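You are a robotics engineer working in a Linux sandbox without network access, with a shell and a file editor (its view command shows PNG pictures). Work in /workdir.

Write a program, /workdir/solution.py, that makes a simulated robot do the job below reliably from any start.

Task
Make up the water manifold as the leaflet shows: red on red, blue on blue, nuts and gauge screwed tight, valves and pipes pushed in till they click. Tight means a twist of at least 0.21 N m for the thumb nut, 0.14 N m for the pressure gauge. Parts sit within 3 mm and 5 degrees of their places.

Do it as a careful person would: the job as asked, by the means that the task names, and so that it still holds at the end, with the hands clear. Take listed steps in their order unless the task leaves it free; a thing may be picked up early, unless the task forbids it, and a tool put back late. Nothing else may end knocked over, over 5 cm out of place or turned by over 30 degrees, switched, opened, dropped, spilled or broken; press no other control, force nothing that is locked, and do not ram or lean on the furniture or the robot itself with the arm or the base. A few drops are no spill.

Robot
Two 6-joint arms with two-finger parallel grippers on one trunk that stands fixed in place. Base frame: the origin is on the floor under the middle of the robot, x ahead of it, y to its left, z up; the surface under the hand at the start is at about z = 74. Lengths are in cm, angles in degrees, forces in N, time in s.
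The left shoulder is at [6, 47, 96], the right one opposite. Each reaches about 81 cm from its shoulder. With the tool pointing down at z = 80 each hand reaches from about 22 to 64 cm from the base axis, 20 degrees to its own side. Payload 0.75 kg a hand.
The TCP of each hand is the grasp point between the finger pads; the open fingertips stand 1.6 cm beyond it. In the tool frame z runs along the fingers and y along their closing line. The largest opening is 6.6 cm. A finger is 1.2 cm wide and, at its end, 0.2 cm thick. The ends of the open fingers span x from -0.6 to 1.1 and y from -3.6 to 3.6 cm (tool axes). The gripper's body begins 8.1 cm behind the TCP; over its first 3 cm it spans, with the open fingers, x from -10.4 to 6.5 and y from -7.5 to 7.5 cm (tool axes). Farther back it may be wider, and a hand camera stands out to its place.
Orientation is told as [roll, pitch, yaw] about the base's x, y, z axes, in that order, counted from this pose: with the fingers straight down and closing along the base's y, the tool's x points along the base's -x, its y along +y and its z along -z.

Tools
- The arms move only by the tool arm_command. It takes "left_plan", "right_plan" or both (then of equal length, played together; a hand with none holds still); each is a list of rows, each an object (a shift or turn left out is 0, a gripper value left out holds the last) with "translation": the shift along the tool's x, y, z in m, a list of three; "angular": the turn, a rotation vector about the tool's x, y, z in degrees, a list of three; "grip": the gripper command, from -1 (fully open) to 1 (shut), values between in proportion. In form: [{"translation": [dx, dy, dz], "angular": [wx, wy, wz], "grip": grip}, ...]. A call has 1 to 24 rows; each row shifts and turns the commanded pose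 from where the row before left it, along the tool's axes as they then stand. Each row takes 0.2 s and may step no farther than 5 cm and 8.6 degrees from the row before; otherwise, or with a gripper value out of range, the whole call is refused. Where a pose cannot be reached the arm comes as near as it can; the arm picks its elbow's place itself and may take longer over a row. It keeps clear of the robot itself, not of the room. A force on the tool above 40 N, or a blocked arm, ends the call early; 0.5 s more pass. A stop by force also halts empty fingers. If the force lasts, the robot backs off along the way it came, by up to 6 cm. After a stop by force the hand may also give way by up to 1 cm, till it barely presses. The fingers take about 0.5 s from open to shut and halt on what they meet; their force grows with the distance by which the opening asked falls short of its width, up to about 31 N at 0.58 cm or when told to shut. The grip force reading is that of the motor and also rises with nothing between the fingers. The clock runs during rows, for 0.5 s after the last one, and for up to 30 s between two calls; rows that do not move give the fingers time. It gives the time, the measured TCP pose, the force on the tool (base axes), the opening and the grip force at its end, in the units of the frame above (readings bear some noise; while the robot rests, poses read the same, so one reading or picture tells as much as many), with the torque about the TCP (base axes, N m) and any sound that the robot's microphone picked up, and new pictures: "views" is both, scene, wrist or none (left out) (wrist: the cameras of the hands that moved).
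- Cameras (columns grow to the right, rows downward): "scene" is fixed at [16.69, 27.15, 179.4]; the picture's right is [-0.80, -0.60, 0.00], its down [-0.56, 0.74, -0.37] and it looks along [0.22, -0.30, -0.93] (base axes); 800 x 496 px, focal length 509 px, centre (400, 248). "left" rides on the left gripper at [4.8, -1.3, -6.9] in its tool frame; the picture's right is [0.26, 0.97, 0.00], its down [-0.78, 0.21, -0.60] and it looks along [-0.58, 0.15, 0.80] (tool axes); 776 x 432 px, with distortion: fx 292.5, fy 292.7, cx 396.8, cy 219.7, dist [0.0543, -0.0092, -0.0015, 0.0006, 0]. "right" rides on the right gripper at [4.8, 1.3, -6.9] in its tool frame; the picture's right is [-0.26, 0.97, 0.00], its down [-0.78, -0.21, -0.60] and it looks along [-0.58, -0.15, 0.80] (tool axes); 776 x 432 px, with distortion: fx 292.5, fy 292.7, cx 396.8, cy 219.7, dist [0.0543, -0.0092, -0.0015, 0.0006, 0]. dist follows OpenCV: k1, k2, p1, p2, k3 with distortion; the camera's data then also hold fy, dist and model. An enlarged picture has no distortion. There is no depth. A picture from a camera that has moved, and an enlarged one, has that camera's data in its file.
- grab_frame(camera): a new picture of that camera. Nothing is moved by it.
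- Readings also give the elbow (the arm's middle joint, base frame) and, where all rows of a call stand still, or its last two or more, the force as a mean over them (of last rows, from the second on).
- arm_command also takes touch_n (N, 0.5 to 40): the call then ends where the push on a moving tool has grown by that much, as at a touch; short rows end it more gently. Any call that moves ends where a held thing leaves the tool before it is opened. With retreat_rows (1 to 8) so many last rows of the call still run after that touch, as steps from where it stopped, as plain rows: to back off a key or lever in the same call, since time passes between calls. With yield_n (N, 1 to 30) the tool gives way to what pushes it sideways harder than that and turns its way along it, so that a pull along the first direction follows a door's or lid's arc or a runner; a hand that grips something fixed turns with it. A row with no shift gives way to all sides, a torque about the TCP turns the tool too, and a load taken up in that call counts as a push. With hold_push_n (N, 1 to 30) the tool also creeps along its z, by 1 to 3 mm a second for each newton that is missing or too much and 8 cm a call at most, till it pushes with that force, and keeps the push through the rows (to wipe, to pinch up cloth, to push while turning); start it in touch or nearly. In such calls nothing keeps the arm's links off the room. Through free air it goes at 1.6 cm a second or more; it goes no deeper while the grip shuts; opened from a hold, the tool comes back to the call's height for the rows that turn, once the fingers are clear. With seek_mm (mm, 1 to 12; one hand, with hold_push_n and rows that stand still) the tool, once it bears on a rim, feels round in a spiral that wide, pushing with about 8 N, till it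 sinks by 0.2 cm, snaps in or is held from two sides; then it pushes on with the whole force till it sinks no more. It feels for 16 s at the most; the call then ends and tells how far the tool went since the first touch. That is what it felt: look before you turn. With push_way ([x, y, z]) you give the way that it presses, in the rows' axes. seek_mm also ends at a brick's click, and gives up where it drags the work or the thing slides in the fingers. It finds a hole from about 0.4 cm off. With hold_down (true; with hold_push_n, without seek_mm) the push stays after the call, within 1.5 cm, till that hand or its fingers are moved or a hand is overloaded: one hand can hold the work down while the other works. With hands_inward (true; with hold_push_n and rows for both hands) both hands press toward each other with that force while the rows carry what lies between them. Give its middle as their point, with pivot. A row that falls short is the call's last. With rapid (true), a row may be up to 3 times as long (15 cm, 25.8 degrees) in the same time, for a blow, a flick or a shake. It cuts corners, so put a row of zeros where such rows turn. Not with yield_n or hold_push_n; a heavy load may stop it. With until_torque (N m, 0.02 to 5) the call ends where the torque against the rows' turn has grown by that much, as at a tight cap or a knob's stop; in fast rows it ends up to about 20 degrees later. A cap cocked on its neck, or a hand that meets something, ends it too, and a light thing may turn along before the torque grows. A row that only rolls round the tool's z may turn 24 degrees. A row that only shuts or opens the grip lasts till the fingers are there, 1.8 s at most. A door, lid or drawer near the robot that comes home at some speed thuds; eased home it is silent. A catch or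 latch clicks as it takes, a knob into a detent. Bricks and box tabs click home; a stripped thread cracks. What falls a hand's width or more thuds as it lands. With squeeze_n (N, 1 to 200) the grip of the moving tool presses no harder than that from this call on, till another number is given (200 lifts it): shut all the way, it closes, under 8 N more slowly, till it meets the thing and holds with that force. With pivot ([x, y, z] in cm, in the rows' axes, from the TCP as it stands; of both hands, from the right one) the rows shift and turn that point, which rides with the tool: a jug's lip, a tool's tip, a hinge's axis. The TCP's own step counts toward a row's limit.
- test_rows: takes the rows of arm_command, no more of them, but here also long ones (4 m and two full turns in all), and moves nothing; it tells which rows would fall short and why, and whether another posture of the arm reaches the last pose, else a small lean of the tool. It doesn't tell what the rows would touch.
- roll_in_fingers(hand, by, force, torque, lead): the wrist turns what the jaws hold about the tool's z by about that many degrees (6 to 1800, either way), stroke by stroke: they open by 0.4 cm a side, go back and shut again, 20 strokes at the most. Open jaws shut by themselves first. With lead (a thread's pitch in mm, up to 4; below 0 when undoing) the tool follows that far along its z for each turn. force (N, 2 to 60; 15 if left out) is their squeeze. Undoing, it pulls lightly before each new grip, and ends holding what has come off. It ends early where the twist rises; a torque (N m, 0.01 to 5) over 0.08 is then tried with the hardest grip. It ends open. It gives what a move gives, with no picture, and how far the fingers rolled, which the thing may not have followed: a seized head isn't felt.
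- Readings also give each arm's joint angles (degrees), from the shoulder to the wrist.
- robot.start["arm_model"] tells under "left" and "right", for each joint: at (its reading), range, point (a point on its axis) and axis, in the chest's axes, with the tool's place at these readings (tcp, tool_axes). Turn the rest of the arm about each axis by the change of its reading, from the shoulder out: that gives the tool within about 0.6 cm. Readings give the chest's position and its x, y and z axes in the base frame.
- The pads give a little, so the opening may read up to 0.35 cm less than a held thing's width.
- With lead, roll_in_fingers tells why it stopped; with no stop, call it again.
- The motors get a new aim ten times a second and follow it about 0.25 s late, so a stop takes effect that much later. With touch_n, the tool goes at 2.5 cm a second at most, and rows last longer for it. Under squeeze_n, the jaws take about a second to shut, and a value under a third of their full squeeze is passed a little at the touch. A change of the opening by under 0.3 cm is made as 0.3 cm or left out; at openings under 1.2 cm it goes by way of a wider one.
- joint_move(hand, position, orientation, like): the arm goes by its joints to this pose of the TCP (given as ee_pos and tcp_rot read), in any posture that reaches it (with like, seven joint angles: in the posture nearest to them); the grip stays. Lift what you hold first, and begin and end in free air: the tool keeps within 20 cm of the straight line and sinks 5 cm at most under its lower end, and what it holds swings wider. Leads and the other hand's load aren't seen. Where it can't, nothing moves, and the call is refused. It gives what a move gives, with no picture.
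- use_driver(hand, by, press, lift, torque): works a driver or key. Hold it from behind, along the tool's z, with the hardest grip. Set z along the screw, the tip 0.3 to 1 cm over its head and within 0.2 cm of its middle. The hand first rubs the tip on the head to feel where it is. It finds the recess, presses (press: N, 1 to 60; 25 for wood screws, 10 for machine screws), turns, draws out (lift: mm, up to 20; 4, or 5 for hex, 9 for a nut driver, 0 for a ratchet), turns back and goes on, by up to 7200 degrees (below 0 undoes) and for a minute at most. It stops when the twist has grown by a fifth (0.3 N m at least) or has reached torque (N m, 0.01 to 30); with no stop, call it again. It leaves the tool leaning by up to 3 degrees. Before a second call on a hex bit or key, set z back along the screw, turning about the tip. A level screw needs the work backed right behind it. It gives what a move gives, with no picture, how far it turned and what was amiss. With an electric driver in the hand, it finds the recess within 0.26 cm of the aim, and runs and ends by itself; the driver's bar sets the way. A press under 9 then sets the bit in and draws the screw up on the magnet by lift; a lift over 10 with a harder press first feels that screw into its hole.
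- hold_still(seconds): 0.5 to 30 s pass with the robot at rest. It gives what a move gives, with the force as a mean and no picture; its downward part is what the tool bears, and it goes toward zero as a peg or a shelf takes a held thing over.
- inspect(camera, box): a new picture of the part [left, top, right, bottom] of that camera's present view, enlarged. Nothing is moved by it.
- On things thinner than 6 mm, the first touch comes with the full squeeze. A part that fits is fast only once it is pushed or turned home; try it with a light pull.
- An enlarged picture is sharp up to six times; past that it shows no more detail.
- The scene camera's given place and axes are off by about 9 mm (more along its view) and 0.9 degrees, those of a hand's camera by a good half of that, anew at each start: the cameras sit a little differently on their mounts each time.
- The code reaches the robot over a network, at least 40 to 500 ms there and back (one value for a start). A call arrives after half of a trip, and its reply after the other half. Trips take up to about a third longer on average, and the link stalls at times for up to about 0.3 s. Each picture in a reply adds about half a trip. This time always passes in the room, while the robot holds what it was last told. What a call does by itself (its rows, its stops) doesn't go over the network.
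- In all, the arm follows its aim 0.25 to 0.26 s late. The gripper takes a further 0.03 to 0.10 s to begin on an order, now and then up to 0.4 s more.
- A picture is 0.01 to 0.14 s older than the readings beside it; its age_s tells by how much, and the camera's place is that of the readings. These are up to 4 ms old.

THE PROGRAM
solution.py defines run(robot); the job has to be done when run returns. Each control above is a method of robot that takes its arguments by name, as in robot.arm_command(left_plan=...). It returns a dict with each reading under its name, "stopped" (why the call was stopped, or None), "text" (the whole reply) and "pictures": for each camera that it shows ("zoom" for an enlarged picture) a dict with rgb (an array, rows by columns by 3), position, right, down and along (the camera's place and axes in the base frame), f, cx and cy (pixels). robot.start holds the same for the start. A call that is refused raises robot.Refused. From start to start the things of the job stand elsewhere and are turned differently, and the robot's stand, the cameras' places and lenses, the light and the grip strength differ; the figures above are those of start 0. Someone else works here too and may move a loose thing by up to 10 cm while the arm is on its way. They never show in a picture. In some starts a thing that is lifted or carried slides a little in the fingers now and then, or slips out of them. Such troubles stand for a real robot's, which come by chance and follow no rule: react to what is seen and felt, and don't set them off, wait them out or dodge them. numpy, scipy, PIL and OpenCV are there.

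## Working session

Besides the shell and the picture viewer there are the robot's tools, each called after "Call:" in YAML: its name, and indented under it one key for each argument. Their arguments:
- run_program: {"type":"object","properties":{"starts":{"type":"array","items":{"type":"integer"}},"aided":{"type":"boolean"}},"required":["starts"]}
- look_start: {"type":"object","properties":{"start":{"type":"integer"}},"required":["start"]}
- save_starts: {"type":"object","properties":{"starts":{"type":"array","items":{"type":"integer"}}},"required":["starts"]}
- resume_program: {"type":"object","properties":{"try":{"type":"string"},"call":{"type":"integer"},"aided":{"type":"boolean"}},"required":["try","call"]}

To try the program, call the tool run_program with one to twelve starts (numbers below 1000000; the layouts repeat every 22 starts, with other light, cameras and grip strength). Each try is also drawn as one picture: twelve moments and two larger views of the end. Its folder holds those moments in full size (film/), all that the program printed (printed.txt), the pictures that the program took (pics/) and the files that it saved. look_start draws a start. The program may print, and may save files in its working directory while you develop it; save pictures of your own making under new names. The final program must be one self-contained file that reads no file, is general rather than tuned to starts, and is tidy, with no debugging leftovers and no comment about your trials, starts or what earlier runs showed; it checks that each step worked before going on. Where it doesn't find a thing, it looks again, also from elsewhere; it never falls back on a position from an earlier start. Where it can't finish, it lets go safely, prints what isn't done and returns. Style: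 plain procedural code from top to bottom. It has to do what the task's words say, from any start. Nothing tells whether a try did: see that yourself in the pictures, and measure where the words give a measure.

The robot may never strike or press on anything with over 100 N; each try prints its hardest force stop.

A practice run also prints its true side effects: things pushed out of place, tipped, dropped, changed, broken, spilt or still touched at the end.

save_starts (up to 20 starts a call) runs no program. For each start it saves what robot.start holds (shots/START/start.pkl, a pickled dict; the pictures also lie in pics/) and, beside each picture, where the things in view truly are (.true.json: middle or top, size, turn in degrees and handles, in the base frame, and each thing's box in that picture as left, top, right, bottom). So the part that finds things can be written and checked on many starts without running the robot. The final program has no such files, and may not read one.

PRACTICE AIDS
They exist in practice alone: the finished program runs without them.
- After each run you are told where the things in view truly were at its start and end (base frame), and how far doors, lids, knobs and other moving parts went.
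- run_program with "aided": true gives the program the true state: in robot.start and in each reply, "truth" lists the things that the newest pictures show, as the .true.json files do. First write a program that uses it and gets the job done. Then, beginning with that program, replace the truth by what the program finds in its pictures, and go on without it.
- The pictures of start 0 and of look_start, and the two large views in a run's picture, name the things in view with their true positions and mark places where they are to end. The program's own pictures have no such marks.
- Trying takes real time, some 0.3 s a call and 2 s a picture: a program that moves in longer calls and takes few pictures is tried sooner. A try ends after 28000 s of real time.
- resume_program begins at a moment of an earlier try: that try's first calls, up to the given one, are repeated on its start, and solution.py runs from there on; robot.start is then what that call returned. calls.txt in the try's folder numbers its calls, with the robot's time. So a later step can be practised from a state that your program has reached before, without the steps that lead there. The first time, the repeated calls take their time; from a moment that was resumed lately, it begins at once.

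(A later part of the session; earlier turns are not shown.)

```bash
cd /workdir && cat src/c_rays.py src/d_parts.py
```

```text
# ---------------------------------------------------------------- solid models

WOOD, RED, BLUE, BRASS, COPPER, WHITE, BLACK, STEEL, HOLE, BORE, HAND, SILVER, PAPER, ANY = range(14)
ALONG_X, ALONG_Y = turn(Y * 90), turn(X * -90)


def lathe(profile, at=(0, 0, 0), axes=np.eye(3)):
    """A solid of revolution from rows (radius, height, material of the surface up to the next row)."""
    return 'lathe', pose(at, axes), profile


def prism(outline, bottom, top, material, at=(0, 0, 0), axes=np.eye(3), top_outline=None):
    low = np.c_[outline, [bottom] * len(outline)]
    high = np.c_[outline if top_outline is None else top_outline, [top] * len(outline)]
    return 'prism', pose(at, axes), (low, high, material)


def rectangle(x, y):
    return [(x[0], y[0]), (x[1], y[0]), (x[1], y[1]), (x[0], y[1])]


def box(x, y, z, material):
    return prism(rectangle(x, y), *z, material)


def polygon(sides, radius, phase=0.0):
    angles = np.radians(phase + np.arange(sides) * 360 / sides)
    return radius * np.c_[np.cos(angles), np.sin(angles)]


def steps(length, spacing=0.12):
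    count = max(2, int(length / spacing + 0.37))
    return (np.arange(count) + 0.5) / count


def make_shape(solids):
    """Turns solids into surfaces for casting rays and into points along their sharp edges."""
    bands, planes, materials, edges, corners = [], [], [], [np.zeros((0, 6))], []
    for kind, frame, data in solids:
        if kind == 'lathe':
            for (r0, z0, material), (r1, z1, _) in zip(data, data[1:]):
                bands.append([*frame[:3, 3], *frame[:3, 2], r0, z0, r1, z1 + 1e-4 * (z0 == z1), material])
            for radius, height, _ in data:
                corners += list(apply(frame, np.c_[polygon(4, radius * 1.42), [height] * 4]))
                if radius > 0:
                    angles = 2 * np.pi * steps(2 * np.pi * radius)
                    ring = np.c_[np.cos(angles), np.sin(angles), 0 * angles]
                    edges.append(np.c_[apply(frame, radius * ring + Z * height), np.cross(Z, ring) @ frame[:3, :3].T])
            continue
        low, high = apply(frame, data[0]), apply(frame, data[1])
        for starts, ends in ((low, np.roll(low, 1, 0)), (high, np.roll(high, 1, 0)), (low, high)):
            for a, b in zip(starts, ends):
                along = steps(norm(b - a))[:, None]
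                edges.append(np.c_[a + along * (b - a), np.tile(unit(b - a), (len(along), 1))])
        planes.append(np.unique(ConvexHull(np.r_[low, high]).equations.round(5), axis=0))
        materials.append(data[2])
        corners += [*low, *high]
    most = max([len(p) for p in planes], default=1)
    planes = np.array([np.resize(p, (most, 4)) for p in planes]).reshape(-1, most, 4)
    return Record(bands=np.array(bands).reshape(-1, 11), planes=planes, materials=np.array(materials, int),
                  edges=np.concatenate(edges), low=np.min(corners, 0), high=np.max(corners, 0))


def hit_shape(shape, eye, rays):
    """Distance to the first surface along each unit ray, in the shape's frame, and that surface's material."""
    distances = []
    if len(shape.bands):
        offset, axis = eye - shape.bands[:, :3], shape.bands[:, 3:6]
        r0, z0, r1, z1 = shape.bands[:, 6:10].T
        slope, height, climb = (r1 - r0) / (z1 - z0), (offset * axis).sum(1), rays @ axis.T
        radius = r0 + slope * (height - z0)
        a = 1 - climb ** 2 * (1 + slope ** 2)
        b = rays @ offset.T - climb * (height + slope * radius)
        root = np.sqrt(b * b - a * ((offset ** 2).sum(1) - height ** 2 - radius ** 2))
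        both = np.stack([(-b - root) / a, (root - b) / a])
        level = height + both * climb
        distances.append(np.where((both > 0) & ((level - z0) * (level - z1) <= 0), both, np.inf).min(0))
    if len(shape.planes):
        closing = np.einsum('kmi,ni->mnk', shape.planes[..., :3], rays, optimize=True)
        crossing = -(shape.planes[..., :3] @ eye + shape.planes[..., 3]).T[:, None] / closing
        enter = np.where(closing < 0, crossing, -np.inf).max(0)
        leave = np.where(closing >= 0, crossing, np.inf).min(0)
        distances.append(np.where((enter < leave) & (enter > 0), enter, np.inf))
    distances = np.concatenate(distances, 1)
    first = distances.argmin(1)
    return distances[np.arange(len(rays)), first], np.r_[shape.bands[:, 10].astype(int), shape.materials][first]


def cast(things, eye, rays):
    """Distance, material and index of the first thing along each unit ray from the eye."""
    distance, material, owner = np.full(len(rays), np.inf), np.full(len(rays), ANY), np.full(len(rays), -1)
    with np.errstate(divide='ignore', invalid='ignore'):
        for index, thing in enumerate(things):
            local_eye, local = apply(inverse(thing.pose), eye), rays @ thing.pose[:3, :3]
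            a, b = (thing.shape.low - local_eye) / local, (thing.shape.high - local_eye) / local
            enter, leave = np.minimum(a, b).max(1), np.maximum(a, b).min(1)
            near = np.flatnonzero((enter <= leave) & (leave > 0) & (enter < distance))
            if len(near):
                found, surface = hit_shape(thing.shape, local_eye, local[near])
                nearer = found < distance[near]
                near = near[nearer]
                distance[near], material[near], owner[near] = found[nearer], surface[nearer], index
    return distance, material, owner


def outline_points(thing, eye):
    """Points and tangents along a thing's sharp edges and along the silhouettes of its cylinders."""
    local_eye, rows = apply(inverse(thing.pose), eye), [thing.shape.edges]
    for band in thing.shape.bands:
        centre, axis, (r0, z0, r1, z1) = band[:3], band[3:6], band[6:10]
        across = local_eye - centre - axis * ((local_eye - centre) @ axis)
        away = norm(across)
        if r0 == r1 and away > r0 * 1.05:
            along = (z0 + steps(abs(z1 - z0)) * (z1 - z0))[:, None] * axis + centre
            for side in (-1, 1):
                out = (across * r0 + side * np.sqrt(away ** 2 - r0 ** 2) * np.cross(axis, across)) / away ** 2
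                rows.append(np.c_[along + r0 * out, np.tile(axis, (len(along), 1))])
    rows = np.concatenate(rows)
    return apply(thing.pose, rows[:, :3]), rows[:, 3:] @ thing.pose[:3, :3].T


# ---------------------------------------------------------------- the kit and the hand

TABLE, TRAY_HEIGHT, BOARD_HEIGHT = 74.0, 2.4, 2.0
STUD_X, ROW_Y, STUD_TOP, BLOCK_HEIGHT = 12.8, 5.5, 8.7, 4.1
PORT_X, GAUGE_X, PORT_TOP, GAUGE_PORT_TOP, VALVE_TOP, SOCKET_DEPTH = (-2.9, 2.9, 8.7), -8.7, 6.0, 5.2, 7.6, 2.0
SIDE = {RED: -1, BLUE: 1}
SUNK = {'valve': 2.0, 'pipe': 2.1, 'gauge': 1.0}
BASES = ('board', 'tray', 'leaflet')
TIGHT = {'nut': 0.21, 'gauge': 0.14}
NAMES = {RED: 'red ', BLUE: 'blue ', None: ''}


def socket(bottom, top, at=(0, 0, 0)):
    return lathe([(1.2, bottom, BRASS), (1.2, top - 0.55, SILVER), (1.27, top - 0.55, SILVER), (1.27, top - 0.12, SILVER),
                  (1.2, top - 0.12, BRASS), (1.2, top, BRASS), (0.95, top, BRASS), (0.8, top - 0.15, BORE),
                  (0.8, top - SOCKET_DEPTH, BORE), (0, top - SOCKET_DEPTH, BORE)], at)


def dark_hole(radius, x, y, top):
    return lathe([(radius, top + 0.01, HOLE), (0, top + 0.01, HOLE)], (x, y, 0))


def board_solids(_):
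    top = BOARD_HEIGHT
    solids = [box((-16.5, 16.5), (-10, 10), (0, top), WOOD)]
    solids += [box((-10, 10), (side * 3.125, side * 7.875), (top, top + 0.02), colour) for colour, side in SIDE.items()]
    for x in (-STUD_X, STUD_X):
        solids += [lathe([(0.35, top, ANY), (0.35, STUD_TOP - 1.35, STEEL), (0.38, STUD_TOP - 1.3, STEEL),
                          (0.38, STUD_TOP - 0.2, STEEL), (0.27, STUD_TOP, STEEL), (0, STUD_TOP, STEEL)], (x, 0, 0)),
                   prism(polygon(6, 0.68), top, top + 0.6, ANY, (x, 0, 0))]
        for y in (-ROW_Y, ROW_Y):
            for side in (-1, 1):
                solids += [box((x - 1.52, x + 1.52), (y + side * 1.67, y + side * 2.0), (top, top + 0.94), BLACK),
                           box((x + side * 1.18, x + side * 1.52), (y - 2.0, y + 2.0), (top, top + 0.94), BLACK)]
    return solids


def header_solids(colour):
    axis = (0, 0, 2.6)
    solids = [lathe([(1.2, -11.75, COPPER), (1.2, 11.75, COPPER)], axis, ALONG_X),
              lathe([(1.1, 13.85, colour), (1.1, 16.1, colour), (0, 16.1, colour)], axis, ALONG_X),
              prism(polygon(6, 1.25, 30), -14.7, -13.85, BRASS, axis, ALONG_X)]
    for x in (-STUD_X, STUD_X):
        solids += [box((x - 1.06, x + 1.06), (-1.55, 1.55), (0, BLOCK_HEIGHT), colour),
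                   lathe([(0.3, BLOCK_HEIGHT, colour), (0.3, 4.6, colour), (0.15, 4.8, colour), (0, 4.8, colour)], (x, 0, 0))]
    solids += [socket(3.2, PORT_TOP, (x, 0, 0)) for x in PORT_X]
    if colour == RED:
        return solids + [prism(polygon(6, 1.1, 30), 3.4, 5.1, BRASS, (GAUGE_X, 0, 0))]
    top = GAUGE_PORT_TOP
    return solids + [lathe([(1.07, 3.2, BRASS), (1.07, top, BRASS), (0.77, top, BRASS), (0.65, top - 0.12, BORE),
                            (0.65, top - 1.2, BORE), (0, top - 1.2, BORE)], (GAUGE_X, 0, 0))]


def valve_solids(colour):
    return [lathe([(0, 0, COPPER), (0.75, 0, COPPER), (0.75, 2.0, COPPER)]), prism(polygon(6, 1.2), 2.0, 3.2, BRASS),
            lathe([(1.2, 3.2, BRASS), (1.2, 3.64, colour), (1.2, 4.55, BRASS)]), socket(4.55, VALVE_TOP),
            box((-0.6, 0.6), (-2.42, -1.95), (2.68, 5.9), colour),
            lathe([(0.3, -1.95, BRASS), (0.3, -1.1, BRASS)], (0, 0, 3.9), ALONG_Y)]


def pipe_solids(colour):
    return [lathe([(0, 0, colour), (0.75, 0, colour), (0.75, 8.86, WHITE), (0.92, 8.86, WHITE), (0.92, 10, WHITE), (0, 10, WHITE)])]


def nut_solids(_):
    return [lathe([(0.42, 0, BRASS), (0.85, 0, BRASS), (0.85, 0.5, BLACK), (1.54, 0.5, BLACK), (1.54, 1.55, BLACK),
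                   (1.42, 1.7, BLACK), (0, 1.7, BLACK)]), dark_hole(0.42, 0, 0, -0.02)]


def bar_solids(_):
    holes = ((0.4, -ROW_Y), (0.46, 0), (0.4, ROW_Y))
    return [box((-1.2, 1.2), (-6.8, 6.8), (0, 1.2), STEEL)] + [dark_hole(r, 0, y, top) for r, y in holes for top in (-0.02, 1.2)]


def gauge_solids(_):
    return [lathe([(0, 0, BRASS), (0.58, 0, BRASS), (0.58, 1.0, BRASS), (0.8, 1.0, BRASS), (0.8, 2.2, BLACK),
                   (2.4, 2.2, BLACK), (2.4, 4.15, BLACK), (2.18, 4.25, WHITE), (0, 4.25, WHITE)])]


def tray_slots(colour):
    """Where a tray holds its parts, seen from its header's place: kind, pose, and whether it is a hole."""
    side, top = SIDE[colour], TRAY_HEIGHT
    slots = [('header', flat_pose(0, 0, top), False), ('bar', flat_pose(7.7, side * 11.5, top), False),
             ('nut', flat_pose(14, side * 9, top), False)]
    for x in (-12, -5.5, 1):
        slots += [('valve', flat_pose(x, side * 17, 0.4, -90), True), ('pipe', flat_pose(x, side * 10, 0.3), True)]
    return slots + [('gauge', flat_pose(14, side * 17, top - 1.0), True)] * (colour == BLUE)


def tray_solids(colour):
    holes = [dark_hole(0.65 if kind == 'gauge' else 0.85, *slot[:2, 3], TRAY_HEIGHT)
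             for kind, slot, hole in tray_slots(colour) if hole]
    return [box((-16.2, 16.8), (SIDE[colour] * -2.7, SIDE[colour] * 20.2), (0, TRAY_HEIGHT), WOOD)] + holes


def leaflet_solids(_):
    return [prism(rectangle((0, 19), (-21, 21)), 0, 26, PAPER, top_outline=rectangle((15.3, 15.6), (-21, 21)))]


def table_solids(_):
    return [box((20, 110), (-85, 85), (-3, 0), WOOD)]


# A finger's cross-sections from its tip back: z, its least and greatest x, and its inner and outer face.
FINGER = np.array([(1.6, -0.16, 0.82, 0, 0.15), (-3.2, -1.89, 1.82, 0.46, 2.1), (-3.8, -2.1, 2.2, 0.52, 2.2),
                   (-4.6, -2.4, 3.0, 0.6, 2.6), (-5.9, -2.7, 3.0, 0.7, 2.6), (-8.1, -2.3, 2.5, 0.7, 2.6)])
PAD = np.array([0.2, 0, 0.7])


def finger_solids(side, tip_material=HAND):
    outlines = [rectangle(row[1:3], side * row[3:]) for row in FINGER]
    return [prism(outlines[i], FINGER[i, 0], FINGER[i + 1, 0], HAND if i else tip_material, top_outline=outlines[i + 1])
            for i in range(len(FINGER) - 1)]


SOLIDS = {'board': board_solids, 'header': header_solids, 'valve': valve_solids, 'pipe': pipe_solids, 'nut': nut_solids,
          'bar': bar_solids, 'gauge': gauge_solids, 'tray': tray_solids, 'leaflet': leaflet_solids, 'table': table_solids,
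          'finger': finger_solids, 'fingertip': lambda side: finger_solids(side, BLACK)}


@cache
def shape_of(kind, colour):
    return make_shape(SOLIDS[kind](colour))


def make_thing(kind, colour=None, at=np.eye(4)):
    """A thing in the room. It rests on its base, if it has one, and moves with that."""
    return Record(kind=kind, colour=colour, shape=shape_of(kind, colour), pose=at, attitude=np.eye(3), base=None,
                  depth=0.0, seat=None, lost=False)


def name_of(thing):
    return NAMES[thing.colour] + thing.kind


def centre_of(thing):
    return apply(thing.pose, (thing.shape.low + thing.shape.high) / 2)


def root_of(thing):
    return thing if thing.base is None else root_of(thing.base)


def is_lost(thing):
    return thing.lost or (thing.base is not None and is_lost(thing.base))


def lose(thing):
    """Notes that a thing is no longer where it was."""
    if thing.seat:
        thing.seat.part, thing.seat.done = None, False
    thing.lost, thing.base, thing.seat = True, None, None


def come_to_rest(part, place):
    """Notes on what a part rests, how deep in it, and which way up."""
    part.base, part.depth, part.attitude = place.base, place.depth, part.pose[:3, :3]


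def of_kind(job, kind):
    return [thing for thing in job.things if thing.kind == kind]


def index_of(things, thing):
    return next(index for index, other in enumerate(things) if other is thing)


def without(things, left_out):
    return [thing for thing in things if not any(thing is other for other in left_out)]
```

```bash
cd /workdir && cat src/e_fit.py src/g_room.py
```

```text
# ---------------------------------------------------------------- fitting models to pictures

# For each material: its usual colour, and how much its lightness and its two hues vary (on a log scale).
LOOKS = {WOOD: ((186, 157, 121), (0.28, 0.04, 0.05)), RED: ((190, 60, 58), (0.3, 0.2, 0.1)),
         BLUE: ((60, 98, 180), (0.3, 0.13, 0.13)), BRASS: ((160, 120, 45), (0.45, 0.11, 0.2)),
         COPPER: ((172, 95, 55), (0.4, 0.16, 0.13)), WHITE: ((235, 235, 232), (0.22, 0.04, 0.04)),
         BLACK: ((50, 49, 48), (0.3, 0.05, 0.05)), STEEL: ((175, 173, 170), (0.4, 0.05, 0.05)),
         HOLE: ((50, 38, 27), (0.33, 0.1, 0.1)), BORE: ((72, 42, 8), (0.3, 0.13, 0.2)),
         HAND: ((50, 50, 50), (0.3, 0.05, 0.05)), SILVER: ((200, 190, 175), (0.35, 0.06, 0.08)),
         PAPER: ((188, 182, 172), (0.3, 0.04, 0.05)), ANY: ((186, 157, 121), (0.5, 0.2, 0.2))}
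MODEL_FLAW = 0.025


def colour_features(rgb):
    """Lightness and two hues on a log scale, so that an edge looks alike in any light."""
    mix = np.array([[1 / 3, 1 / 3, 1 / 3], [1, -1, 0], [0, 1, -1]], np.float32)
    return np.log(np.asarray(rgb, np.float32) + 25) @ mix.T


COLOUR = colour_features([LOOKS[m][0] for m in sorted(LOOKS)])
SPREAD = np.array([LOOKS[m][1] for m in sorted(LOOKS)])


def make_view(picture):
    """A pinhole view of a picture that the robot sent."""
    rgb, f, cx, cy = picture['rgb'], picture['f'], picture['cx'], picture['cy']
    valid = np.ones(rgb.shape[:2], np.uint8)
    if picture.get('dist') is not None:
        real = np.array([[f, 0, cx - 0.5], [0, picture.get('fy', f), cy - 0.5], [0, 0, 1]])
        ideal = np.array([[f, 0, cx - 0.5], [0, f, cy - 0.5], [0, 0, 1]])
        maps = cv2.initUndistortRectifyMap(real, np.array(picture['dist']), None, ideal, rgb.shape[1::-1], cv2.CV_32FC1)
        rgb = cv2.remap(rgb, *maps, cv2.INTER_LINEAR, borderMode=cv2.BORDER_REPLICATE)
        valid = cv2.remap(valid, *maps, cv2.INTER_NEAREST)
    axes = Rotation.from_matrix(np.c_[picture['right'], picture['down'], picture['along']]).as_matrix()
    return Record(rgb=rgb, features=colour_features(rgb), f=f, centre=np.array([cx - 0.5, cy - 0.5]),
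                  pose=pose(picture['position'], axes), valid=valid)


def project(view, points):
    local = apply(inverse(view.pose), points)
    return view.centre + view.f * local[..., :2] / np.maximum(local[..., 2:], 1e-3)


def pixel_rays(view, pixels):
    return unit(np.c_[(pixels - view.centre) / view.f, np.ones(len(pixels))]) @ view.pose[:3, :3].T


def in_view(view, pixels, margin=3):
    size = np.array(view.valid.shape[::-1])
    inside = ((pixels >= margin) & (pixels < size - margin)).all(-1)
    cell = np.clip(pixels, 0, size - 1).astype(int)
    return inside & (view.valid[cell[..., 1], cell[..., 0]] > 0)


def look_up(image, pixels):
    grid = np.ascontiguousarray(pixels, np.float32)
    return cv2.remap(image, grid, None, cv2.INTER_LINEAR, borderMode=cv2.BORDER_REPLICATE)


def visible_edges(view, group, others, most=1500, spacing=2.5):
    """Where the group's models say that one material meets another in the view, and how that edge should look."""
    eye, things = view.pose[:3, 3], list(group) + list(others)
    outlines = [outline_points(thing, eye) for thing in group]
    points, tangents = (np.concatenate(rows) for rows in zip(*outlines))
    owner = np.repeat(np.arange(len(group)), [len(rows[0]) for rows in outlines])
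    pixels = project(view, points)
    along = project(view, points + 0.12 * tangents) - pixels
    length = norm(along, axis=1) + 1e-9
    normals = np.c_[along[:, 1], -along[:, 0]] / length[:, None]
    share = np.minimum(length / spacing, 1) * in_view(view, pixels) * ((points - eye) @ view.pose[:3, 2] > 2)
    weight = np.bincount(owner, share, len(group))[owner] + 100
    share *= np.minimum(4 * most / weight ** 0.6 / max((share / weight ** 0.6).sum(), 1e-3), 1)
    keep = np.flatnonzero(np.diff(np.floor(np.cumsum(share)), prepend=0) > 0)

    def beside(offset):
        both = np.r_[pixels[keep] + offset * normals[keep], pixels[keep] - offset * normals[keep]]
        return [values.reshape(2, -1) for values in cast(things, eye, pixel_rays(view, both))]

    distance, sides, hit = beside(0.25)
    away = norm(points[keep] - eye, axis=1)
    good = (sides[0] != sides[1]) & (sides != HAND).all(0) & (hit == owner[keep]).any(0)
    good &= np.abs(distance.min(0) - away) < 0.15 + np.sqrt(away / view.f)
    keep, sides = keep[good], sides[:, good]
    good = (beside(1.8)[1] == sides).all(0)
    keep, sides = keep[good], sides[:, good]
    step = COLOUR[sides[0]] - COLOUR[sides[1]]
    weights = step / (SPREAD[sides[0]] ** 2 + SPREAD[sides[1]] ** 2 + np.array([0.1, 0.05, 0.05]) ** 2)
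    contrast = (weights * step).sum(1)
    good = contrast > 1.5
    keep, weights = keep[good], weights[good] / contrast[good, None]
    return Record(points=points[keep], pixels=pixels[keep], normals=normals[keep], weights=weights.astype(np.float32),
                  owner=owner[keep], index=keep, sides=sides[:, good])


def pixel_motion(view, points, frame):
    """How far each point moves in the picture for a unit of each shift and turn about the frame."""
    local = apply(inverse(view.pose), points)
    by_point = np.zeros((len(points), 2, 3))
    by_point[:, 0, 0] = by_point[:, 1, 1] = 1
    by_point[:, :, 2] = -local[:, :2] / local[:, 2:]
    by_point = by_point * (view.f / local[:, 2, None, None]) @ view.pose[:3, :3].T
    turns = [np.radians(np.cross(axis, points - frame[:3, 3])) for axis in frame[:3, :3].T]
    return np.concatenate([by_point @ frame[:3, :3], by_point @ np.stack(turns, 2)], 2)


def gradient_images(view, pixels, margin, blur):
    """The smoothed colour gradients around the pixels, scaled so that a full step reads 1, and their corner."""
    low = np.maximum(pixels.min(0) - margin, 0).astype(int)
    high = (pixels.max(0) + margin + 2).astype(int)
    smooth = cv2.GaussianBlur(view.features[low[1]:high[1], low[0]:high[0]], (0, 0), blur)
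    scale = 2.5 * np.hypot(blur, 0.9) / 2
    return [cv2.Sobel(smooth, cv2.CV_32F, *order, ksize=1, scale=scale) for order in ((1, 0), (0, 1))], low


def edge_strength(gradients, corner, pixels, normals, weights):
    """How much the picture looks like the expected edge at pixels (edges by trials by 2)."""
    across = sum(look_up(image, pixels - corner) * normals[:, axis, None, None].astype(np.float32)
                 for axis, image in enumerate(gradients))
    return np.einsum('ntc,nc->nt', across, weights)


def search(view, edges, members, free):
    """The amount of a freedom that lays its things' edges best on the picture, by narrowing random trials."""
    chosen = np.flatnonzero(members[edges.owner])
    size = free.spread.shape[1]
    if len(chosen) < 12:
        return np.zeros(size)
    chosen = chosen[np.linspace(0, len(chosen) - 1, min(260, len(chosen))).astype(int)]
    pixels, normals, weights = edges.pixels[chosen], edges.normals[chosen], edges.weights[chosen]
    motion = pixel_motion(view, edges.points[chosen], free.frame) @ free.spread
    random = np.random.default_rng(0)
    reach = np.sqrt(np.median((motion ** 2).sum((1, 2))))
    trials, blur = random.normal(size=(400 * size, size)), reach / 3.5
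    trials[0] = 0
    while True:
        blur = max(blur, 1.0)
        gradients, corner = gradient_images(view, pixels, 3 * reach + 8, blur)
        moved = pixels[:, None] + np.einsum('nij,tj->nti', motion, trials, optimize=True)
        strength = edge_strength(gradients, corner, moved, normals, weights)
        score = np.clip(strength, -0.15, 0.6).mean(0) - 0.004 * (trials ** 2).sum(1)
        best = trials[np.argsort(-score)[:25]]
        if blur <= 1.0:
            return best[0]
        blur /= 1.45
        sharpness = np.einsum('nij,nik->jk', motion, motion) / len(motion) / (0.7 * blur) ** 2 + 5 * np.eye(size)
        trials = np.r_[best, np.repeat(best, 24, 0) + random.multivariate_normal(np.zeros(size), inverse(sharpness), 600)]


def edge_offsets(view, edges, reach):
    """For each edge point, the offsets along its normal at which the picture has such an edge, and their strengths."""
    offsets = np.arange(-reach - 0.5, reach + 0.6, 0.5)
    gradients, corner = gradient_images(view, edges.pixels, reach + 6, 0.8)
    line = edges.pixels[:, None] + offsets[None, :, None] * edges.normals[:, None]
    strength = edge_strength(gradients, corner, line, edges.normals, edges.weights)
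    before, middle, after = strength[:, :-2], strength[:, 1:-1], strength[:, 2:]
    peak = (middle >= before) & (middle > after) & (middle > 0.2)
    fine = 0.25 * (before - after) / np.minimum(before - 2 * middle + after, -1e-6)
    return offsets[1:-1] + np.where(peak, fine, 0), np.where(peak, np.minimum(middle, 0.8), 0)


def freedom(things, frame, spread):
    """Things that may move as one body; spread holds the likely shifts and turns about the frame."""
    spread = np.diag(spread) if np.ndim(spread) == 1 else spread
    return Record(things=things, frame=frame, spread=spread[:, spread.any(0)])


def fit(view, things, freedoms, others=(), wide=(), most=1500):
    """Moves the things within their freedoms, the first outermost, till their edges fit the view.

    The freedoms listed in wide are searched first. The result tells each freedom's move and what stays uncertain
    of the first, and for each thing its pose, the number of its edge points in view and the share that was found.
    """
    members = np.array([[any(thing is member for member in free.things) for thing in things] for free in freedoms])
    ends = np.cumsum([free.spread.shape[1] for free in freedoms])
    parts = [slice(end - free.spread.shape[1], end) for end, free in zip(ends, freedoms)]
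    amount, normal = np.zeros(ends[-1]), np.eye(ends[-1])
    counts, found = np.zeros(len(things)), np.zeros(len(things))

    def placed():
        moves = [about(free.frame, free.spread @ amount[part]) for free, part in zip(freedoms, parts)]
        poses = np.array([thing.pose for thing in things])
        for move, inside in zip(moves[::-1], members[::-1]):
            poses[inside] = move @ poses[inside]
        return moves, poses

    def edges_now():
        return visible_edges(view, [Record(shape=thing.shape, pose=at) for thing, at in zip(things, placed()[1])], others, most)

    for index in wide:
        amount[parts[index]] = search(view, edges_now(), members[index], freedoms[index])
    for widths in ((3.0, 2.0, 1.5, 1.0), (1.5, 1.0, 0.8, 0.8)):
        edges = edges_now()
        if len(edges.points) < 12:
            break
        offsets, strengths = edge_offsets(view, edges, 2.5 * widths[0])
        slope = np.zeros((len(offsets), len(amount)))
        for free, part, inside, move in zip(freedoms, parts, members[:, edges.owner], placed()[0]):
            frame = pose(apply(move, free.frame[:3, 3]), free.frame[:3, :3])
            motion = pixel_motion(view, edges.points[inside], frame) @ free.spread
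            slope[inside, part] = np.einsum('ni,nij->nj', edges.normals[inside], motion)
        change = np.zeros(len(amount))
        flaw = MODEL_FLAW * view.f / norm(edges.points - view.pose[:3, 3], axis=1, keepdims=True)
        for width in np.hypot(np.repeat(widths, 2)[:, None, None], flaw):
            match = strengths * np.exp(-0.5 * ((offsets - (slope @ change)[:, None]) / width) ** 2)
            match /= (match.sum(1, keepdims=True) + 0.08) * (2 * width) ** 2
            normal = slope.T @ (slope * match.sum(1)[:, None]) + np.eye(len(amount))
            change = np.linalg.solve(normal, slope.T @ (match * offsets).sum(1) - amount)
        amount += change
        hit = ((np.abs(offsets - (slope @ change)[:, None]) < 1.2 + flaw) & (strengths > 0)).any(1)
        counts, found = np.bincount(edges.owner, minlength=len(things)), np.bincount(edges.owner, hit, len(things))
    moves, poses = placed()
    spread = freedoms[0].spread
    return Record(moves=moves, poses=poses, counts=counts, shares=found / np.maximum(counts, 1), count=counts.sum(),
                  share=found.sum() / max(counts.sum(), 1), strain=norm(amount[parts[0]]),
                  covariance=spread @ inverse(normal)[parts[0], parts[0]] @ spread.T)


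# ---------------------------------------------------------------- free space

CELL = 0.25
# The boxes of the gripper's body in the tool's frame: rail, camera, motor block and wrist.
HAND_BOXES = (((-2.2, 2.2), (-7.5, 7.5), (-9.3, -6.7)), ((2.2, 6.3), (-2.3, 2.3), (-8.7, -6.5)),
              ((-10.4, -2), (-2.4, 2.4), (-13, -8.7)), ((-3.2, 3.2), (-3.2, 3.2), (-23, -9.3)))


def box_corners(thing):
    return apply(thing.pose, list(product(*zip(thing.shape.low, thing.shape.high))))


def make_room(things):
    """The things' heights as seen from above and, at each level, how far each spot lies beside what is higher."""
    things = [thing for thing in things if thing.kind != 'table']
    corners = np.concatenate([box_corners(thing) for thing in things] or [np.zeros((1, 3))])
    origin = np.r_[corners.min(0)[:2] - 5, TABLE]
    tops = np.full(((corners.max(0) + 5 - origin)[:2] / CELL).astype(int), TABLE)
    for thing in things:
        cells = ((box_corners(thing) - origin)[:, :2] / CELL).astype(int)
        x, y = np.mgrid[cells[:, 0].min():cells[:, 0].max() + 1, cells[:, 1].min():cells[:, 1].max() + 1].reshape(2, -1)
        eye = centre_of(thing) + Z * 400
        rays = unit(np.c_[origin[:2] + (np.c_[x, y] + 0.5) * CELL, np.full(len(x), eye[2] - 400)] - eye)
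        tops[x, y] = np.maximum(tops[x, y], eye[2] + cast([thing], eye, rays)[0] * rays[:, 2])
    beside = [np.zeros(tops.shape, np.uint8)]
    for level in np.arange(TABLE, tops.max() + 2 * CELL, CELL):
        free = cv2.distanceTransform((tops < level + 0.05).astype(np.uint8), cv2.DIST_L2, 5)
        beside.append((np.clip(free, 0.5, 25) * 10 - 5).astype(np.uint8))
    return Record(origin=origin, tops=tops, beside=np.array(beside))


def top_at(room, points):
    cells = np.clip(((points[..., :2] - room.origin[:2]) / CELL).astype(int), 0, np.array(room.tops.shape) - 1)
    return room.tops[cells[..., 0], cells[..., 1]]


def clearance(room, points, radii=0.0):
    """The least sideways gap between balls at these points and the things in the room; 0 or less where they touch."""
    cells = (points - room.origin) / CELL
    cells[..., 2] += 1 - radii / CELL
    x, y, z = (np.clip(cells[..., axis].astype(int), 0, size - 1) for axis, size in enumerate(np.roll(room.beside.shape, -1)))
    return (room.beside[z, x, y] * (CELL / 10) - radii).min(-1)


def spread_out(poses, points):
    """The points as they lie at each of the poses."""
    return points @ np.swapaxes(poses[:, :3, :3], 1, 2) + poses[:, None, :3, 3]


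def finger_section(z):
    """The least and greatest x of a finger, and its inner and outer face, at these z."""
    return [np.interp(-z, -FINGER[:, 0], column) for column in FINGER[:, 1:].T]


@cache
def hand_balls(opening):
    """Points all over the hand in the tool's frame, each with a radius that covers the gaps between them."""
    rows = []
    for z in np.r_[np.arange(1.6, -2.0, -0.5), np.arange(-2.2, -7.5, -0.9)]:
        x0, x1, inner, outer = finger_section(z)
        rows += [(x, side * (opening / 2 + y), z, max(0, -0.05 * z))
                 for x in np.linspace(x0, x1, 4) for y in (inner, outer) for side in (-1, 1)]
    for limits in HAND_BOXES:
        axes = [np.linspace(low + 0.3, high - 0.3, int((high - low) / 1.9) + 2) for low, high in limits]
        rows += [(*point, 0.8) for point in product(*axes) if any(value in axis[[0, -1]] for value, axis in zip(point, axes))]
    return np.array(rows)


def hand_clearance(room, arm, tools, opening):
    """The gap between the room's things and the hand with its forearm, at each of these tool poses."""
    balls = hand_balls(round(opening, 1))
    wrists = tools[:, :3, 3] - HAND_LENGTH * tools[:, :3, 2]
    forearms = wrists[:, None] + unit(arm.shoulder - wrists)[:, None] * np.arange(0, 25, 4)[:, None]
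    return np.minimum(clearance(room, spread_out(tools, balls[:, :3]), balls[:, 3]), clearance(room, forearms, 3.5))


@cache
def skin_of(kind, colour):
    """Points all over a thing, in its own frame."""
    points = np.concatenate([outline_points(make_thing(kind, colour), eye)[0] for eye in 300 * np.eye(3)])
    return points[np.unique(np.round(points / 0.6), axis=0, return_index=True)[1]]
```

```bash
cd /workdir && cat src/h_hands.py
```

```text
# ---------------------------------------------------------------- where the hands truly are

OFFSETS, SAG, MOUNT, FRAME, LOCAL = slice(0, 6), slice(6, 8), slice(8, 14), slice(14, 20), slice(20, 26)
ERROR_SPREAD = np.array([1.0, 1.0, 1.2, 2.8, 1.5, 2.8, 0.3, 0.5, 0.3, 0.3, 0.5, 0.35, 0.35, 0.35,
                         1.2, 1.2, 0.5, 0.2, 0.2, 0.6, 0.07, 0.07, 0.07, 0.15, 0.15, 0.15])
# For each joint: how far its friction holds it back, how much that scatters, and how much a load changes it (degrees).
PLAY, LAG_SCATTER = np.array([0.11, 1.15, 0.28, 0.12, 0.22, 0.12]), np.array([0.07, 0.12, 0.17, 0.12, 0.14, 0.13])
LAG_CHANGE = np.array([0.1, 1.2, 0.5, 0.2, 0.25, 0.1])
STIFFNESS = np.array([0.75, 2.3, 4.2, 1.36, 0.65, 0.18])  # N m per degree
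TABLE_FRAME = pose((45, 0, TABLE))
OPEN, SEEN = 6.6, 0.45
FEET = {'header': [(-STUD_X, 0, 0), (STUD_X, 0, 0)], 'bar': [(0, -2, 0), (0, 2, 0)]}


class Setback(Exception):
    """A step did not work out."""


def read_pose(reply, name):
    return pose(reply[name + '_ee_pos'], Rotation.from_euler('xyz', reply[name + '_tcp_rot'], True).as_matrix() @ TOOL_DOWN)


def lag_doubt(share):
    return (share * LAG_CHANGE)[:, None, None] ** 2 * np.diag([1, 0.08])


def make_arm(start, name):
    """An arm: its readings, its commanded pose, its joints' friction and the errors of its readings."""
    shoulder, read = np.add(start['chest position'], start['arm_model'][name]['point'][1]), read_pose(start, name)
    return Record(name=name, side=np.sign(shoulder[1]), shoulder=shoulder, read=read, command=read,
                  joints=backward(shoulder, read)[0], width=start[name + '_gripper_width'],
                  mount=inverse(read) @ make_view(start['pictures'][name]).pose,
                  bias=np.zeros(6), play=PLAY.copy(), lag_covariance=lag_doubt(1.0),
                  errors=np.zeros(len(ERROR_SPREAD)), covariance=np.diag(ERROR_SPREAD ** 2), held=None, hold=None)


def joint_errors(joints, errors):
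    """How far the joints stand from their readings: a fixed offset, and a sag that grows with the reach."""
    upper, forearm = np.sin(np.radians([joints[1] + UPPER_BEND, joints[1] + joints[2]]))
    return errors[OFFSETS] + np.r_[0, errors[SAG] * (1.5 * upper + forearm - 1.8, forearm - 1), 0, 0, 0]


def tool_at(arm, joints, errors):
    tool = forward(arm.shoulder, joints + joint_errors(joints, errors))[0]
    return about(TABLE_FRAME, errors[FRAME]) @ tool @ twist_pose(errors[LOCAL])


def tool_pose(arm):
    return tool_at(arm, arm.joints, arm.errors)


def camera_pose(arm, errors):
    return tool_at(arm, arm.joints, errors) @ arm.mount @ twist_pose(errors[MOUNT])


def true_joints(arm, tools):
    """The true joint angles that bring the tool to these poses, and the reach that is left."""
    return backward(arm.shoulder, inverse(about(TABLE_FRAME, arm.errors[FRAME])) @ tools @ inverse(twist_pose(arm.errors[LOCAL])))


def joints_to_read(arm, tool):
    joints = true_joints(arm, tool)[0]
    return joints - joint_errors(joints, arm.errors)


def take_readings(job, reply):
    job.heard += str(reply.get('heard') or '')
    for arm in job.arms:
        arm.read, arm.width = read_pose(reply, arm.name), reply[arm.name + '_gripper_width']
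        before, arm.joints = arm.joints, backward(arm.shoulder, arm.read)[0]
        fading = np.ones(len(arm.errors))
        fading[LOCAL] = np.exp(-norm(arm.joints - before) / 30)
        arm.errors = arm.errors * fading
        arm.covariance = arm.covariance * np.outer(fading, fading) + np.diag((1 - fading ** 2) * ERROR_SPREAD ** 2)
        if arm.held:
            arm.held.pose = tool_pose(arm) @ arm.hold


def learn_errors(arm, view, camera, frame, things, freedoms, others, wide):
    """Fits the things to a hand camera's view and corrects the arm's errors by it (a Kalman filter).

    camera gives that camera's pose among the things for any errors.
    """
    view.pose = camera(arm.errors)
    nudged = [camera(arm.errors + 0.01 * nudge) @ inverse(view.pose) for nudge in np.eye(len(arm.errors))]
    slope = np.array([pose_twist(inverse(frame) @ move @ frame) / 0.01 for move in nudged]).T
    expected = slope @ arm.covariance @ slope.T
    unsure = bool((np.sqrt(np.diag(expected)) > np.repeat([0.2, 0.4], 3)).any())
    result = fit(view, things, [freedom(things, frame, np.linalg.cholesky(expected))] + freedoms, others, [0] * unsure + wide)
    result.good = result.count > 60 and result.share > SEEN
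    if result.good:
        gain = arm.covariance @ slope.T @ inverse(expected)
        left = 0.9 * result.covariance + 0.1 * inverse(inverse(expected) + np.diag([1e2] * 3 + [25.0] * 3))
        arm.errors = arm.errors + gain @ pose_twist(inverse(frame) @ inverse(result.moves[0]) @ frame)
        arm.covariance = arm.covariance + gain @ (left - expected) @ gain.T
        view.pose = inverse(result.moves[0]) @ view.pose
    return result


def fingers_of(arm, tool, kind='finger'):
    return [make_thing(kind, side, tool @ pose(Y * side * arm.width / 2)) for side in (-1, 1)]


def hand_view(job, arm):
    return make_view(send(job, arm, [arm.command], views='wrist')['pictures'][arm.name])


def calibrate_camera(job, arm):
    """Finds how the hand camera sits on its mount from the fingertips in its picture."""
    tips = fingers_of(arm, np.eye(4), 'fingertip')
    return learn_errors(arm, hand_view(job, arm), lambda errors: arm.mount @ twist_pose(errors[MOUNT]), np.eye(4),
                        tips, [], [], []).good


def standing(job):
    return [thing for thing in without(job.things, [arm.held for arm in job.arms]) if not is_lost(thing)]


def group_of(job, thing):
    """The thing and all that rests on it."""
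    return [thing] + [member for other in job.things if other.base is thing for member in group_of(job, other)]


def top_down(job):
    """The things on the table, each before those that rest on it."""
    return [member for thing in standing(job) if thing.base is None for member in group_of(job, thing) if member.kind != 'table']


def move_group(job, thing, move):
    for member in group_of(job, thing):
        member.pose = move @ member.pose


def slack_of(thing):
    """How far a thing may lie from where it was seen last: shifts and turns about its middle."""
    if thing.kind in (*BASES, 'header', 'bar'):
        return np.array([0.25, 0.25, 0, 0, 0, 2.0 if thing.kind == 'bar' else 0.6])
    if thing.pose[2, 2] < 0.9:
        return np.array([0.3, 0.3, 0.1, 4.0, 4.0, 4.0])
    tilt = 0.8 * (thing.kind != 'nut')
    return np.array([0.25, 0.25, 0.1, tilt, tilt, 4.0 * (thing.kind == 'valve')])


def look(job, arm, focus=None, slack=None, member=None):
    """Takes a picture with the hand camera and corrects the hand's pose by it, and the place of the thing in focus.

    A member of its group may be corrected with it. Gives the view, and the share of the group's edges that were found.
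    """
    view, things, tool = hand_view(job, arm), standing(job), tool_pose(arm)
    arm.covariance[LOCAL, LOCAL] += np.diag(ERROR_SPREAD[LOCAL] ** 2) / 3
    loose = top_down(job)
    freedoms = [freedom(group_of(job, thing), pose(centre_of(thing)), slack if thing is focus else 0.35 * slack_of(thing))
                for thing in loose]
    wide = [1 + index for index, thing in enumerate(loose) if thing is focus]
    result = learn_errors(arm, view, lambda errors: camera_pose(arm, errors), tool, things, freedoms,
                          fingers_of(arm, tool) + [arm.held] * bool(arm.held), wide)
    if arm.held:
        arm.held.pose = tool_pose(arm) @ arm.hold
    debug('look', result.count, result.share, base_twist(tool, tool_pose(arm)))  #dbg
    snap(view, [Record(shape=t.shape, pose=inverse(result.moves[0]) @ p) for t, p in zip(things, result.poses)], fingers_of(arm, tool_pose(arm)) + [arm.held] * bool(arm.held))  #dbg
    if not (wide and result.good):
        return view, result.share * result.good
    shares = []
    for thing in [focus] + [member] * bool(member):
        group = [index_of(things, other) for other in group_of(job, thing)]
        count = result.counts[group].sum()
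        shares.append(result.shares[group] @ result.counts[group] / count if count >= 15 else 0.0)
        found = inverse(result.moves[0]) @ result.poses[group[0]]
        debug('  focus', thing.kind, count, shares[-1], base_twist(thing.pose, found))  #dbg
        if min(shares) > SEEN:
            move_group(job, thing, found @ inverse(thing.pose))
    return view, shares[0]


def see_held(job, arm, view, slack=1.0):
    """Finds how the part sits between the fingers; gives the share of its edges that were found."""
    tool, part = tool_pose(arm), arm.held
    view.pose = camera_pose(arm, arm.errors)
    spread = np.c_[np.diag([0.15, 0.03, 0.15, 0.5, 2.5, 0.5]), np.r_[0, 0, 0, 2.5 * arm.hold[:3, :3] @ GRIP[part.kind][2]]]
    spread = np.linalg.cholesky(spread @ spread.T) * slack
    result = fit(view, [part], [freedom([part], tool @ pose(PAD), spread)], standing(job) + fingers_of(arm, tool), [0])
    share = result.share * (result.count >= 15)
    debug('held', result.count, share, pose_twist(inverse(tool @ pose(PAD)) @ result.moves[0] @ tool @ pose(PAD)))  #dbg
    if share > SEEN:
        part.pose, arm.hold = result.poses[0], inverse(tool) @ result.poses[0]
    snap(view, [part], standing(job) + fingers_of(arm, tool), 'h')  #dbg
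    return share


# ---------------------------------------------------------------- moving the hands

def forget_command(arm):
    """Goes on from the measured pose after the robot has changed the commanded one by itself."""
    arm.command, arm.bias, arm.lag_covariance = arm.read, np.zeros(6), lag_doubt(1.0)


def send(job, arm, commands, grip=None, **options):
    """Plays commanded poses as rows, till their end or a stop."""
    rows, poses = [], []
    for command in commands:
        twist = base_twist(arm.command, command)
        count = int(max(norm(twist[:3]) / 4.9, norm(twist[3:]) / 8.4)) + 1
        for _ in range(count):
            before, arm.command = arm.command, twisted(arm.command, twist / count)
            step = pose_twist(inverse(before) @ arm.command)
            rows.append({'translation': (step[:3] / 100).tolist(), 'angular': step[3:].tolist()})
            poses.append(arm.command)
    if grip is not None:
        rows[0]['grip'] = grip
    for first in range(0, len(rows), 24):
        reply = job.robot.arm_command(**{arm.name + '_plan': rows[first:first + 24]}, **options)
        take_readings(job, reply)
        reply['short'] = bool(reply['stopped']) or any('out of reach' in key for key in reply)
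        if reply['short']:
            forget_command(arm)
            break
    return reply


def joint_lag(arm):
    return backward(arm.shoulder, arm.command)[0] - arm.joints


def follow(job, arm, path, free=True, **options):
    """Moves through joint readings. Each joint is commanded ahead by as much as its friction holds it back."""
    start, way, commands = arm.joints, np.zeros(6), []
    for before, joints in zip([start, *path], path):
        way = np.clip(way + (joints - before) / 0.12, -1, 1)
        commands.append(forward(arm.shoulder, np.clip(joints + arm.bias + way * arm.play, JOINT_LOW, JOINT_HIGH))[0])
    reply = send(job, arm, commands + commands[-1:], **options)
    arm.lag_covariance = arm.lag_covariance + lag_doubt(min(0.05 + np.abs(arm.joints - start).max() / 40, 1))
    if free and not reply['short']:
        learn_lag(arm, way)
    return reply


def learn_lag(arm, way):
    """Corrects each joint's sag and friction by how far it stayed behind its command (a Kalman filter)."""
    slope = np.c_[np.ones(6), way] * (np.abs(way) > 0.9)[:, None]
    across = np.einsum('jab,jb->ja', arm.lag_covariance, slope)
    gain = across / ((across * slope).sum(1) + LAG_SCATTER ** 2)[:, None]
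    change = gain * (joint_lag(arm) - arm.bias - way * arm.play)[:, None]
    arm.bias, arm.play = arm.bias + change[:, 0], np.clip(arm.play + change[:, 1], 0.4 * PLAY, 2 * PLAY)
    arm.lag_covariance = arm.lag_covariance - gain[:, :, None] * across[:, None]


def eased(count):
    """Fractions of a way that start and end gently."""
    return 0.5 - 0.5 * np.cos(np.pi * np.arange(1, count + 1) / count)


def glide(job, arm, goal, step=1.5, **options):
    """Moves the tool along a straight line."""
    start = tool_pose(arm)
    twist = base_twist(start, goal)
    count = int(max(norm(twist[:3]) / step, norm(twist[3:]) / (3 * step))) + 1
    return follow(job, arm, [joints_to_read(arm, twisted(start, twist * share)) for share in eased(count)], **options)


def miss_of(arm, goal):
    """How far the hand, or the foot of the part in it, is from a goal in cm; height and turn count for less."""
    tool, points = tool_pose(arm), apply(arm.hold, FEET.get(arm.held.kind, [(0, 0, 0)])) if arm.held else PAD[None]
    offsets = (apply(tool, points) - apply(goal, points)) * (1, 1, 0.4)
    return np.hypot(norm(offsets, axis=1).max(), gap(tool, goal)[1] / 15)


def settle(job, arm, goal, tolerance):
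    """Glides to a goal and corrects what the readings show to be missing."""
    for _ in range(4):
        if miss_of(arm, goal) < tolerance:
            break
        glide(job, arm, goal)
        debug('  settle', miss_of(arm, goal), base_twist(goal, tool_pose(arm)))  #dbg


def grip_for(width):
    return float(np.clip(1 - 2 * width / OPEN, -1, 1))


def set_opening(job, arm, width, **options):
    return send(job, arm, [arm.command], grip=grip_for(width), **options)


def raised(arm, tool, rise):
    """The tool's pose so much higher, drawn in toward the shoulder as far as the reach asks."""
    wrist = tool[:3, 3] - HAND_LENGTH * tool[:3, 2] - arm.shoulder
    allowed = np.sqrt(max(max(norm(wrist), 56) ** 2 - (wrist[2] + rise) ** 2, 400))
    return shifted(tool, np.r_[min(allowed - norm(wrist[:2]), 0) * unit(wrist[:2]), rise])


def load_clearance(room, arm, tools):
    """The gap between the room's things and the hand with what it holds."""
    gaps = hand_clearance(room, arm, tools, arm.width)
    if arm.held:
        gaps = np.minimum(gaps, clearance(room, spread_out(tools @ arm.hold, skin_of(arm.held.kind, arm.held.colour)), 0.2))
    return gaps


def paced(path, tools):
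    """A path of joint readings cut into rows that start and end gently."""
    lengths = np.r_[0, np.cumsum([max(np.divide(gap(a, b), (3.0, 7.5))) + 1e-6 for a, b in zip(tools, tools[1:])])]
    count = int(lengths[-1]) + 4
    speeds = np.minimum(np.minimum(np.arange(count), np.arange(count)[::-1]) + 0.5, 3)
    return np.array([np.interp(np.cumsum(speeds) / speeds.sum() * lengths[-1], lengths, column) for column in path.T]).T


def way_over(room, arm, goal):
    """The lowest way up, across and down to a tool pose that keeps well clear of the room's things."""
    start = tool_pose(arm)
    for height in max(start[2, 3], goal[2, 3]) + np.arange(0, 33, 3.0):
        up, down = (np.unwrap([joints_to_read(arm, raised(arm, end, rise)) for rise in np.linspace(0, height - end[2, 3], 8)],
                              period=360, axis=0) for end in (start, goal))
        path = np.clip(np.r_[up, np.linspace(up[-1], down[-1], 40), down[::-1]], JOINT_LOW + 2, JOINT_HIGH - 2)
        tools = np.array([tool_at(arm, joints, arm.errors) for joints in path])
        gaps = load_clearance(room, arm, tools)
        if load_clearance(room, arm, pose(Z * -2.0) @ tools[8:-8]).min() > 2.0 and gaps.min() > min(gaps[0], gaps[-1], 1) - 0.3:
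            return paced(path, tools)
    raise Setback('no clear way for the arm was found')


def travel(job, arm, goal):
    room = make_room(standing(job))
    for _ in range(3):
        if not follow(job, arm, way_over(room, arm, goal))['short']:
            return
    raise Setback('the arm was stopped on its way')


def parking_pose(arm):
    azimuth = 60 * arm.side
    return pose(arm.shoulder + turn(Z * azimuth) @ (18, 0, 5), tool_rotation(azimuth))


def park(job, arm):
    if gap(tool_pose(arm), parking_pose(arm))[0] > 6:
        travel(job, arm, parking_pose(arm))
```

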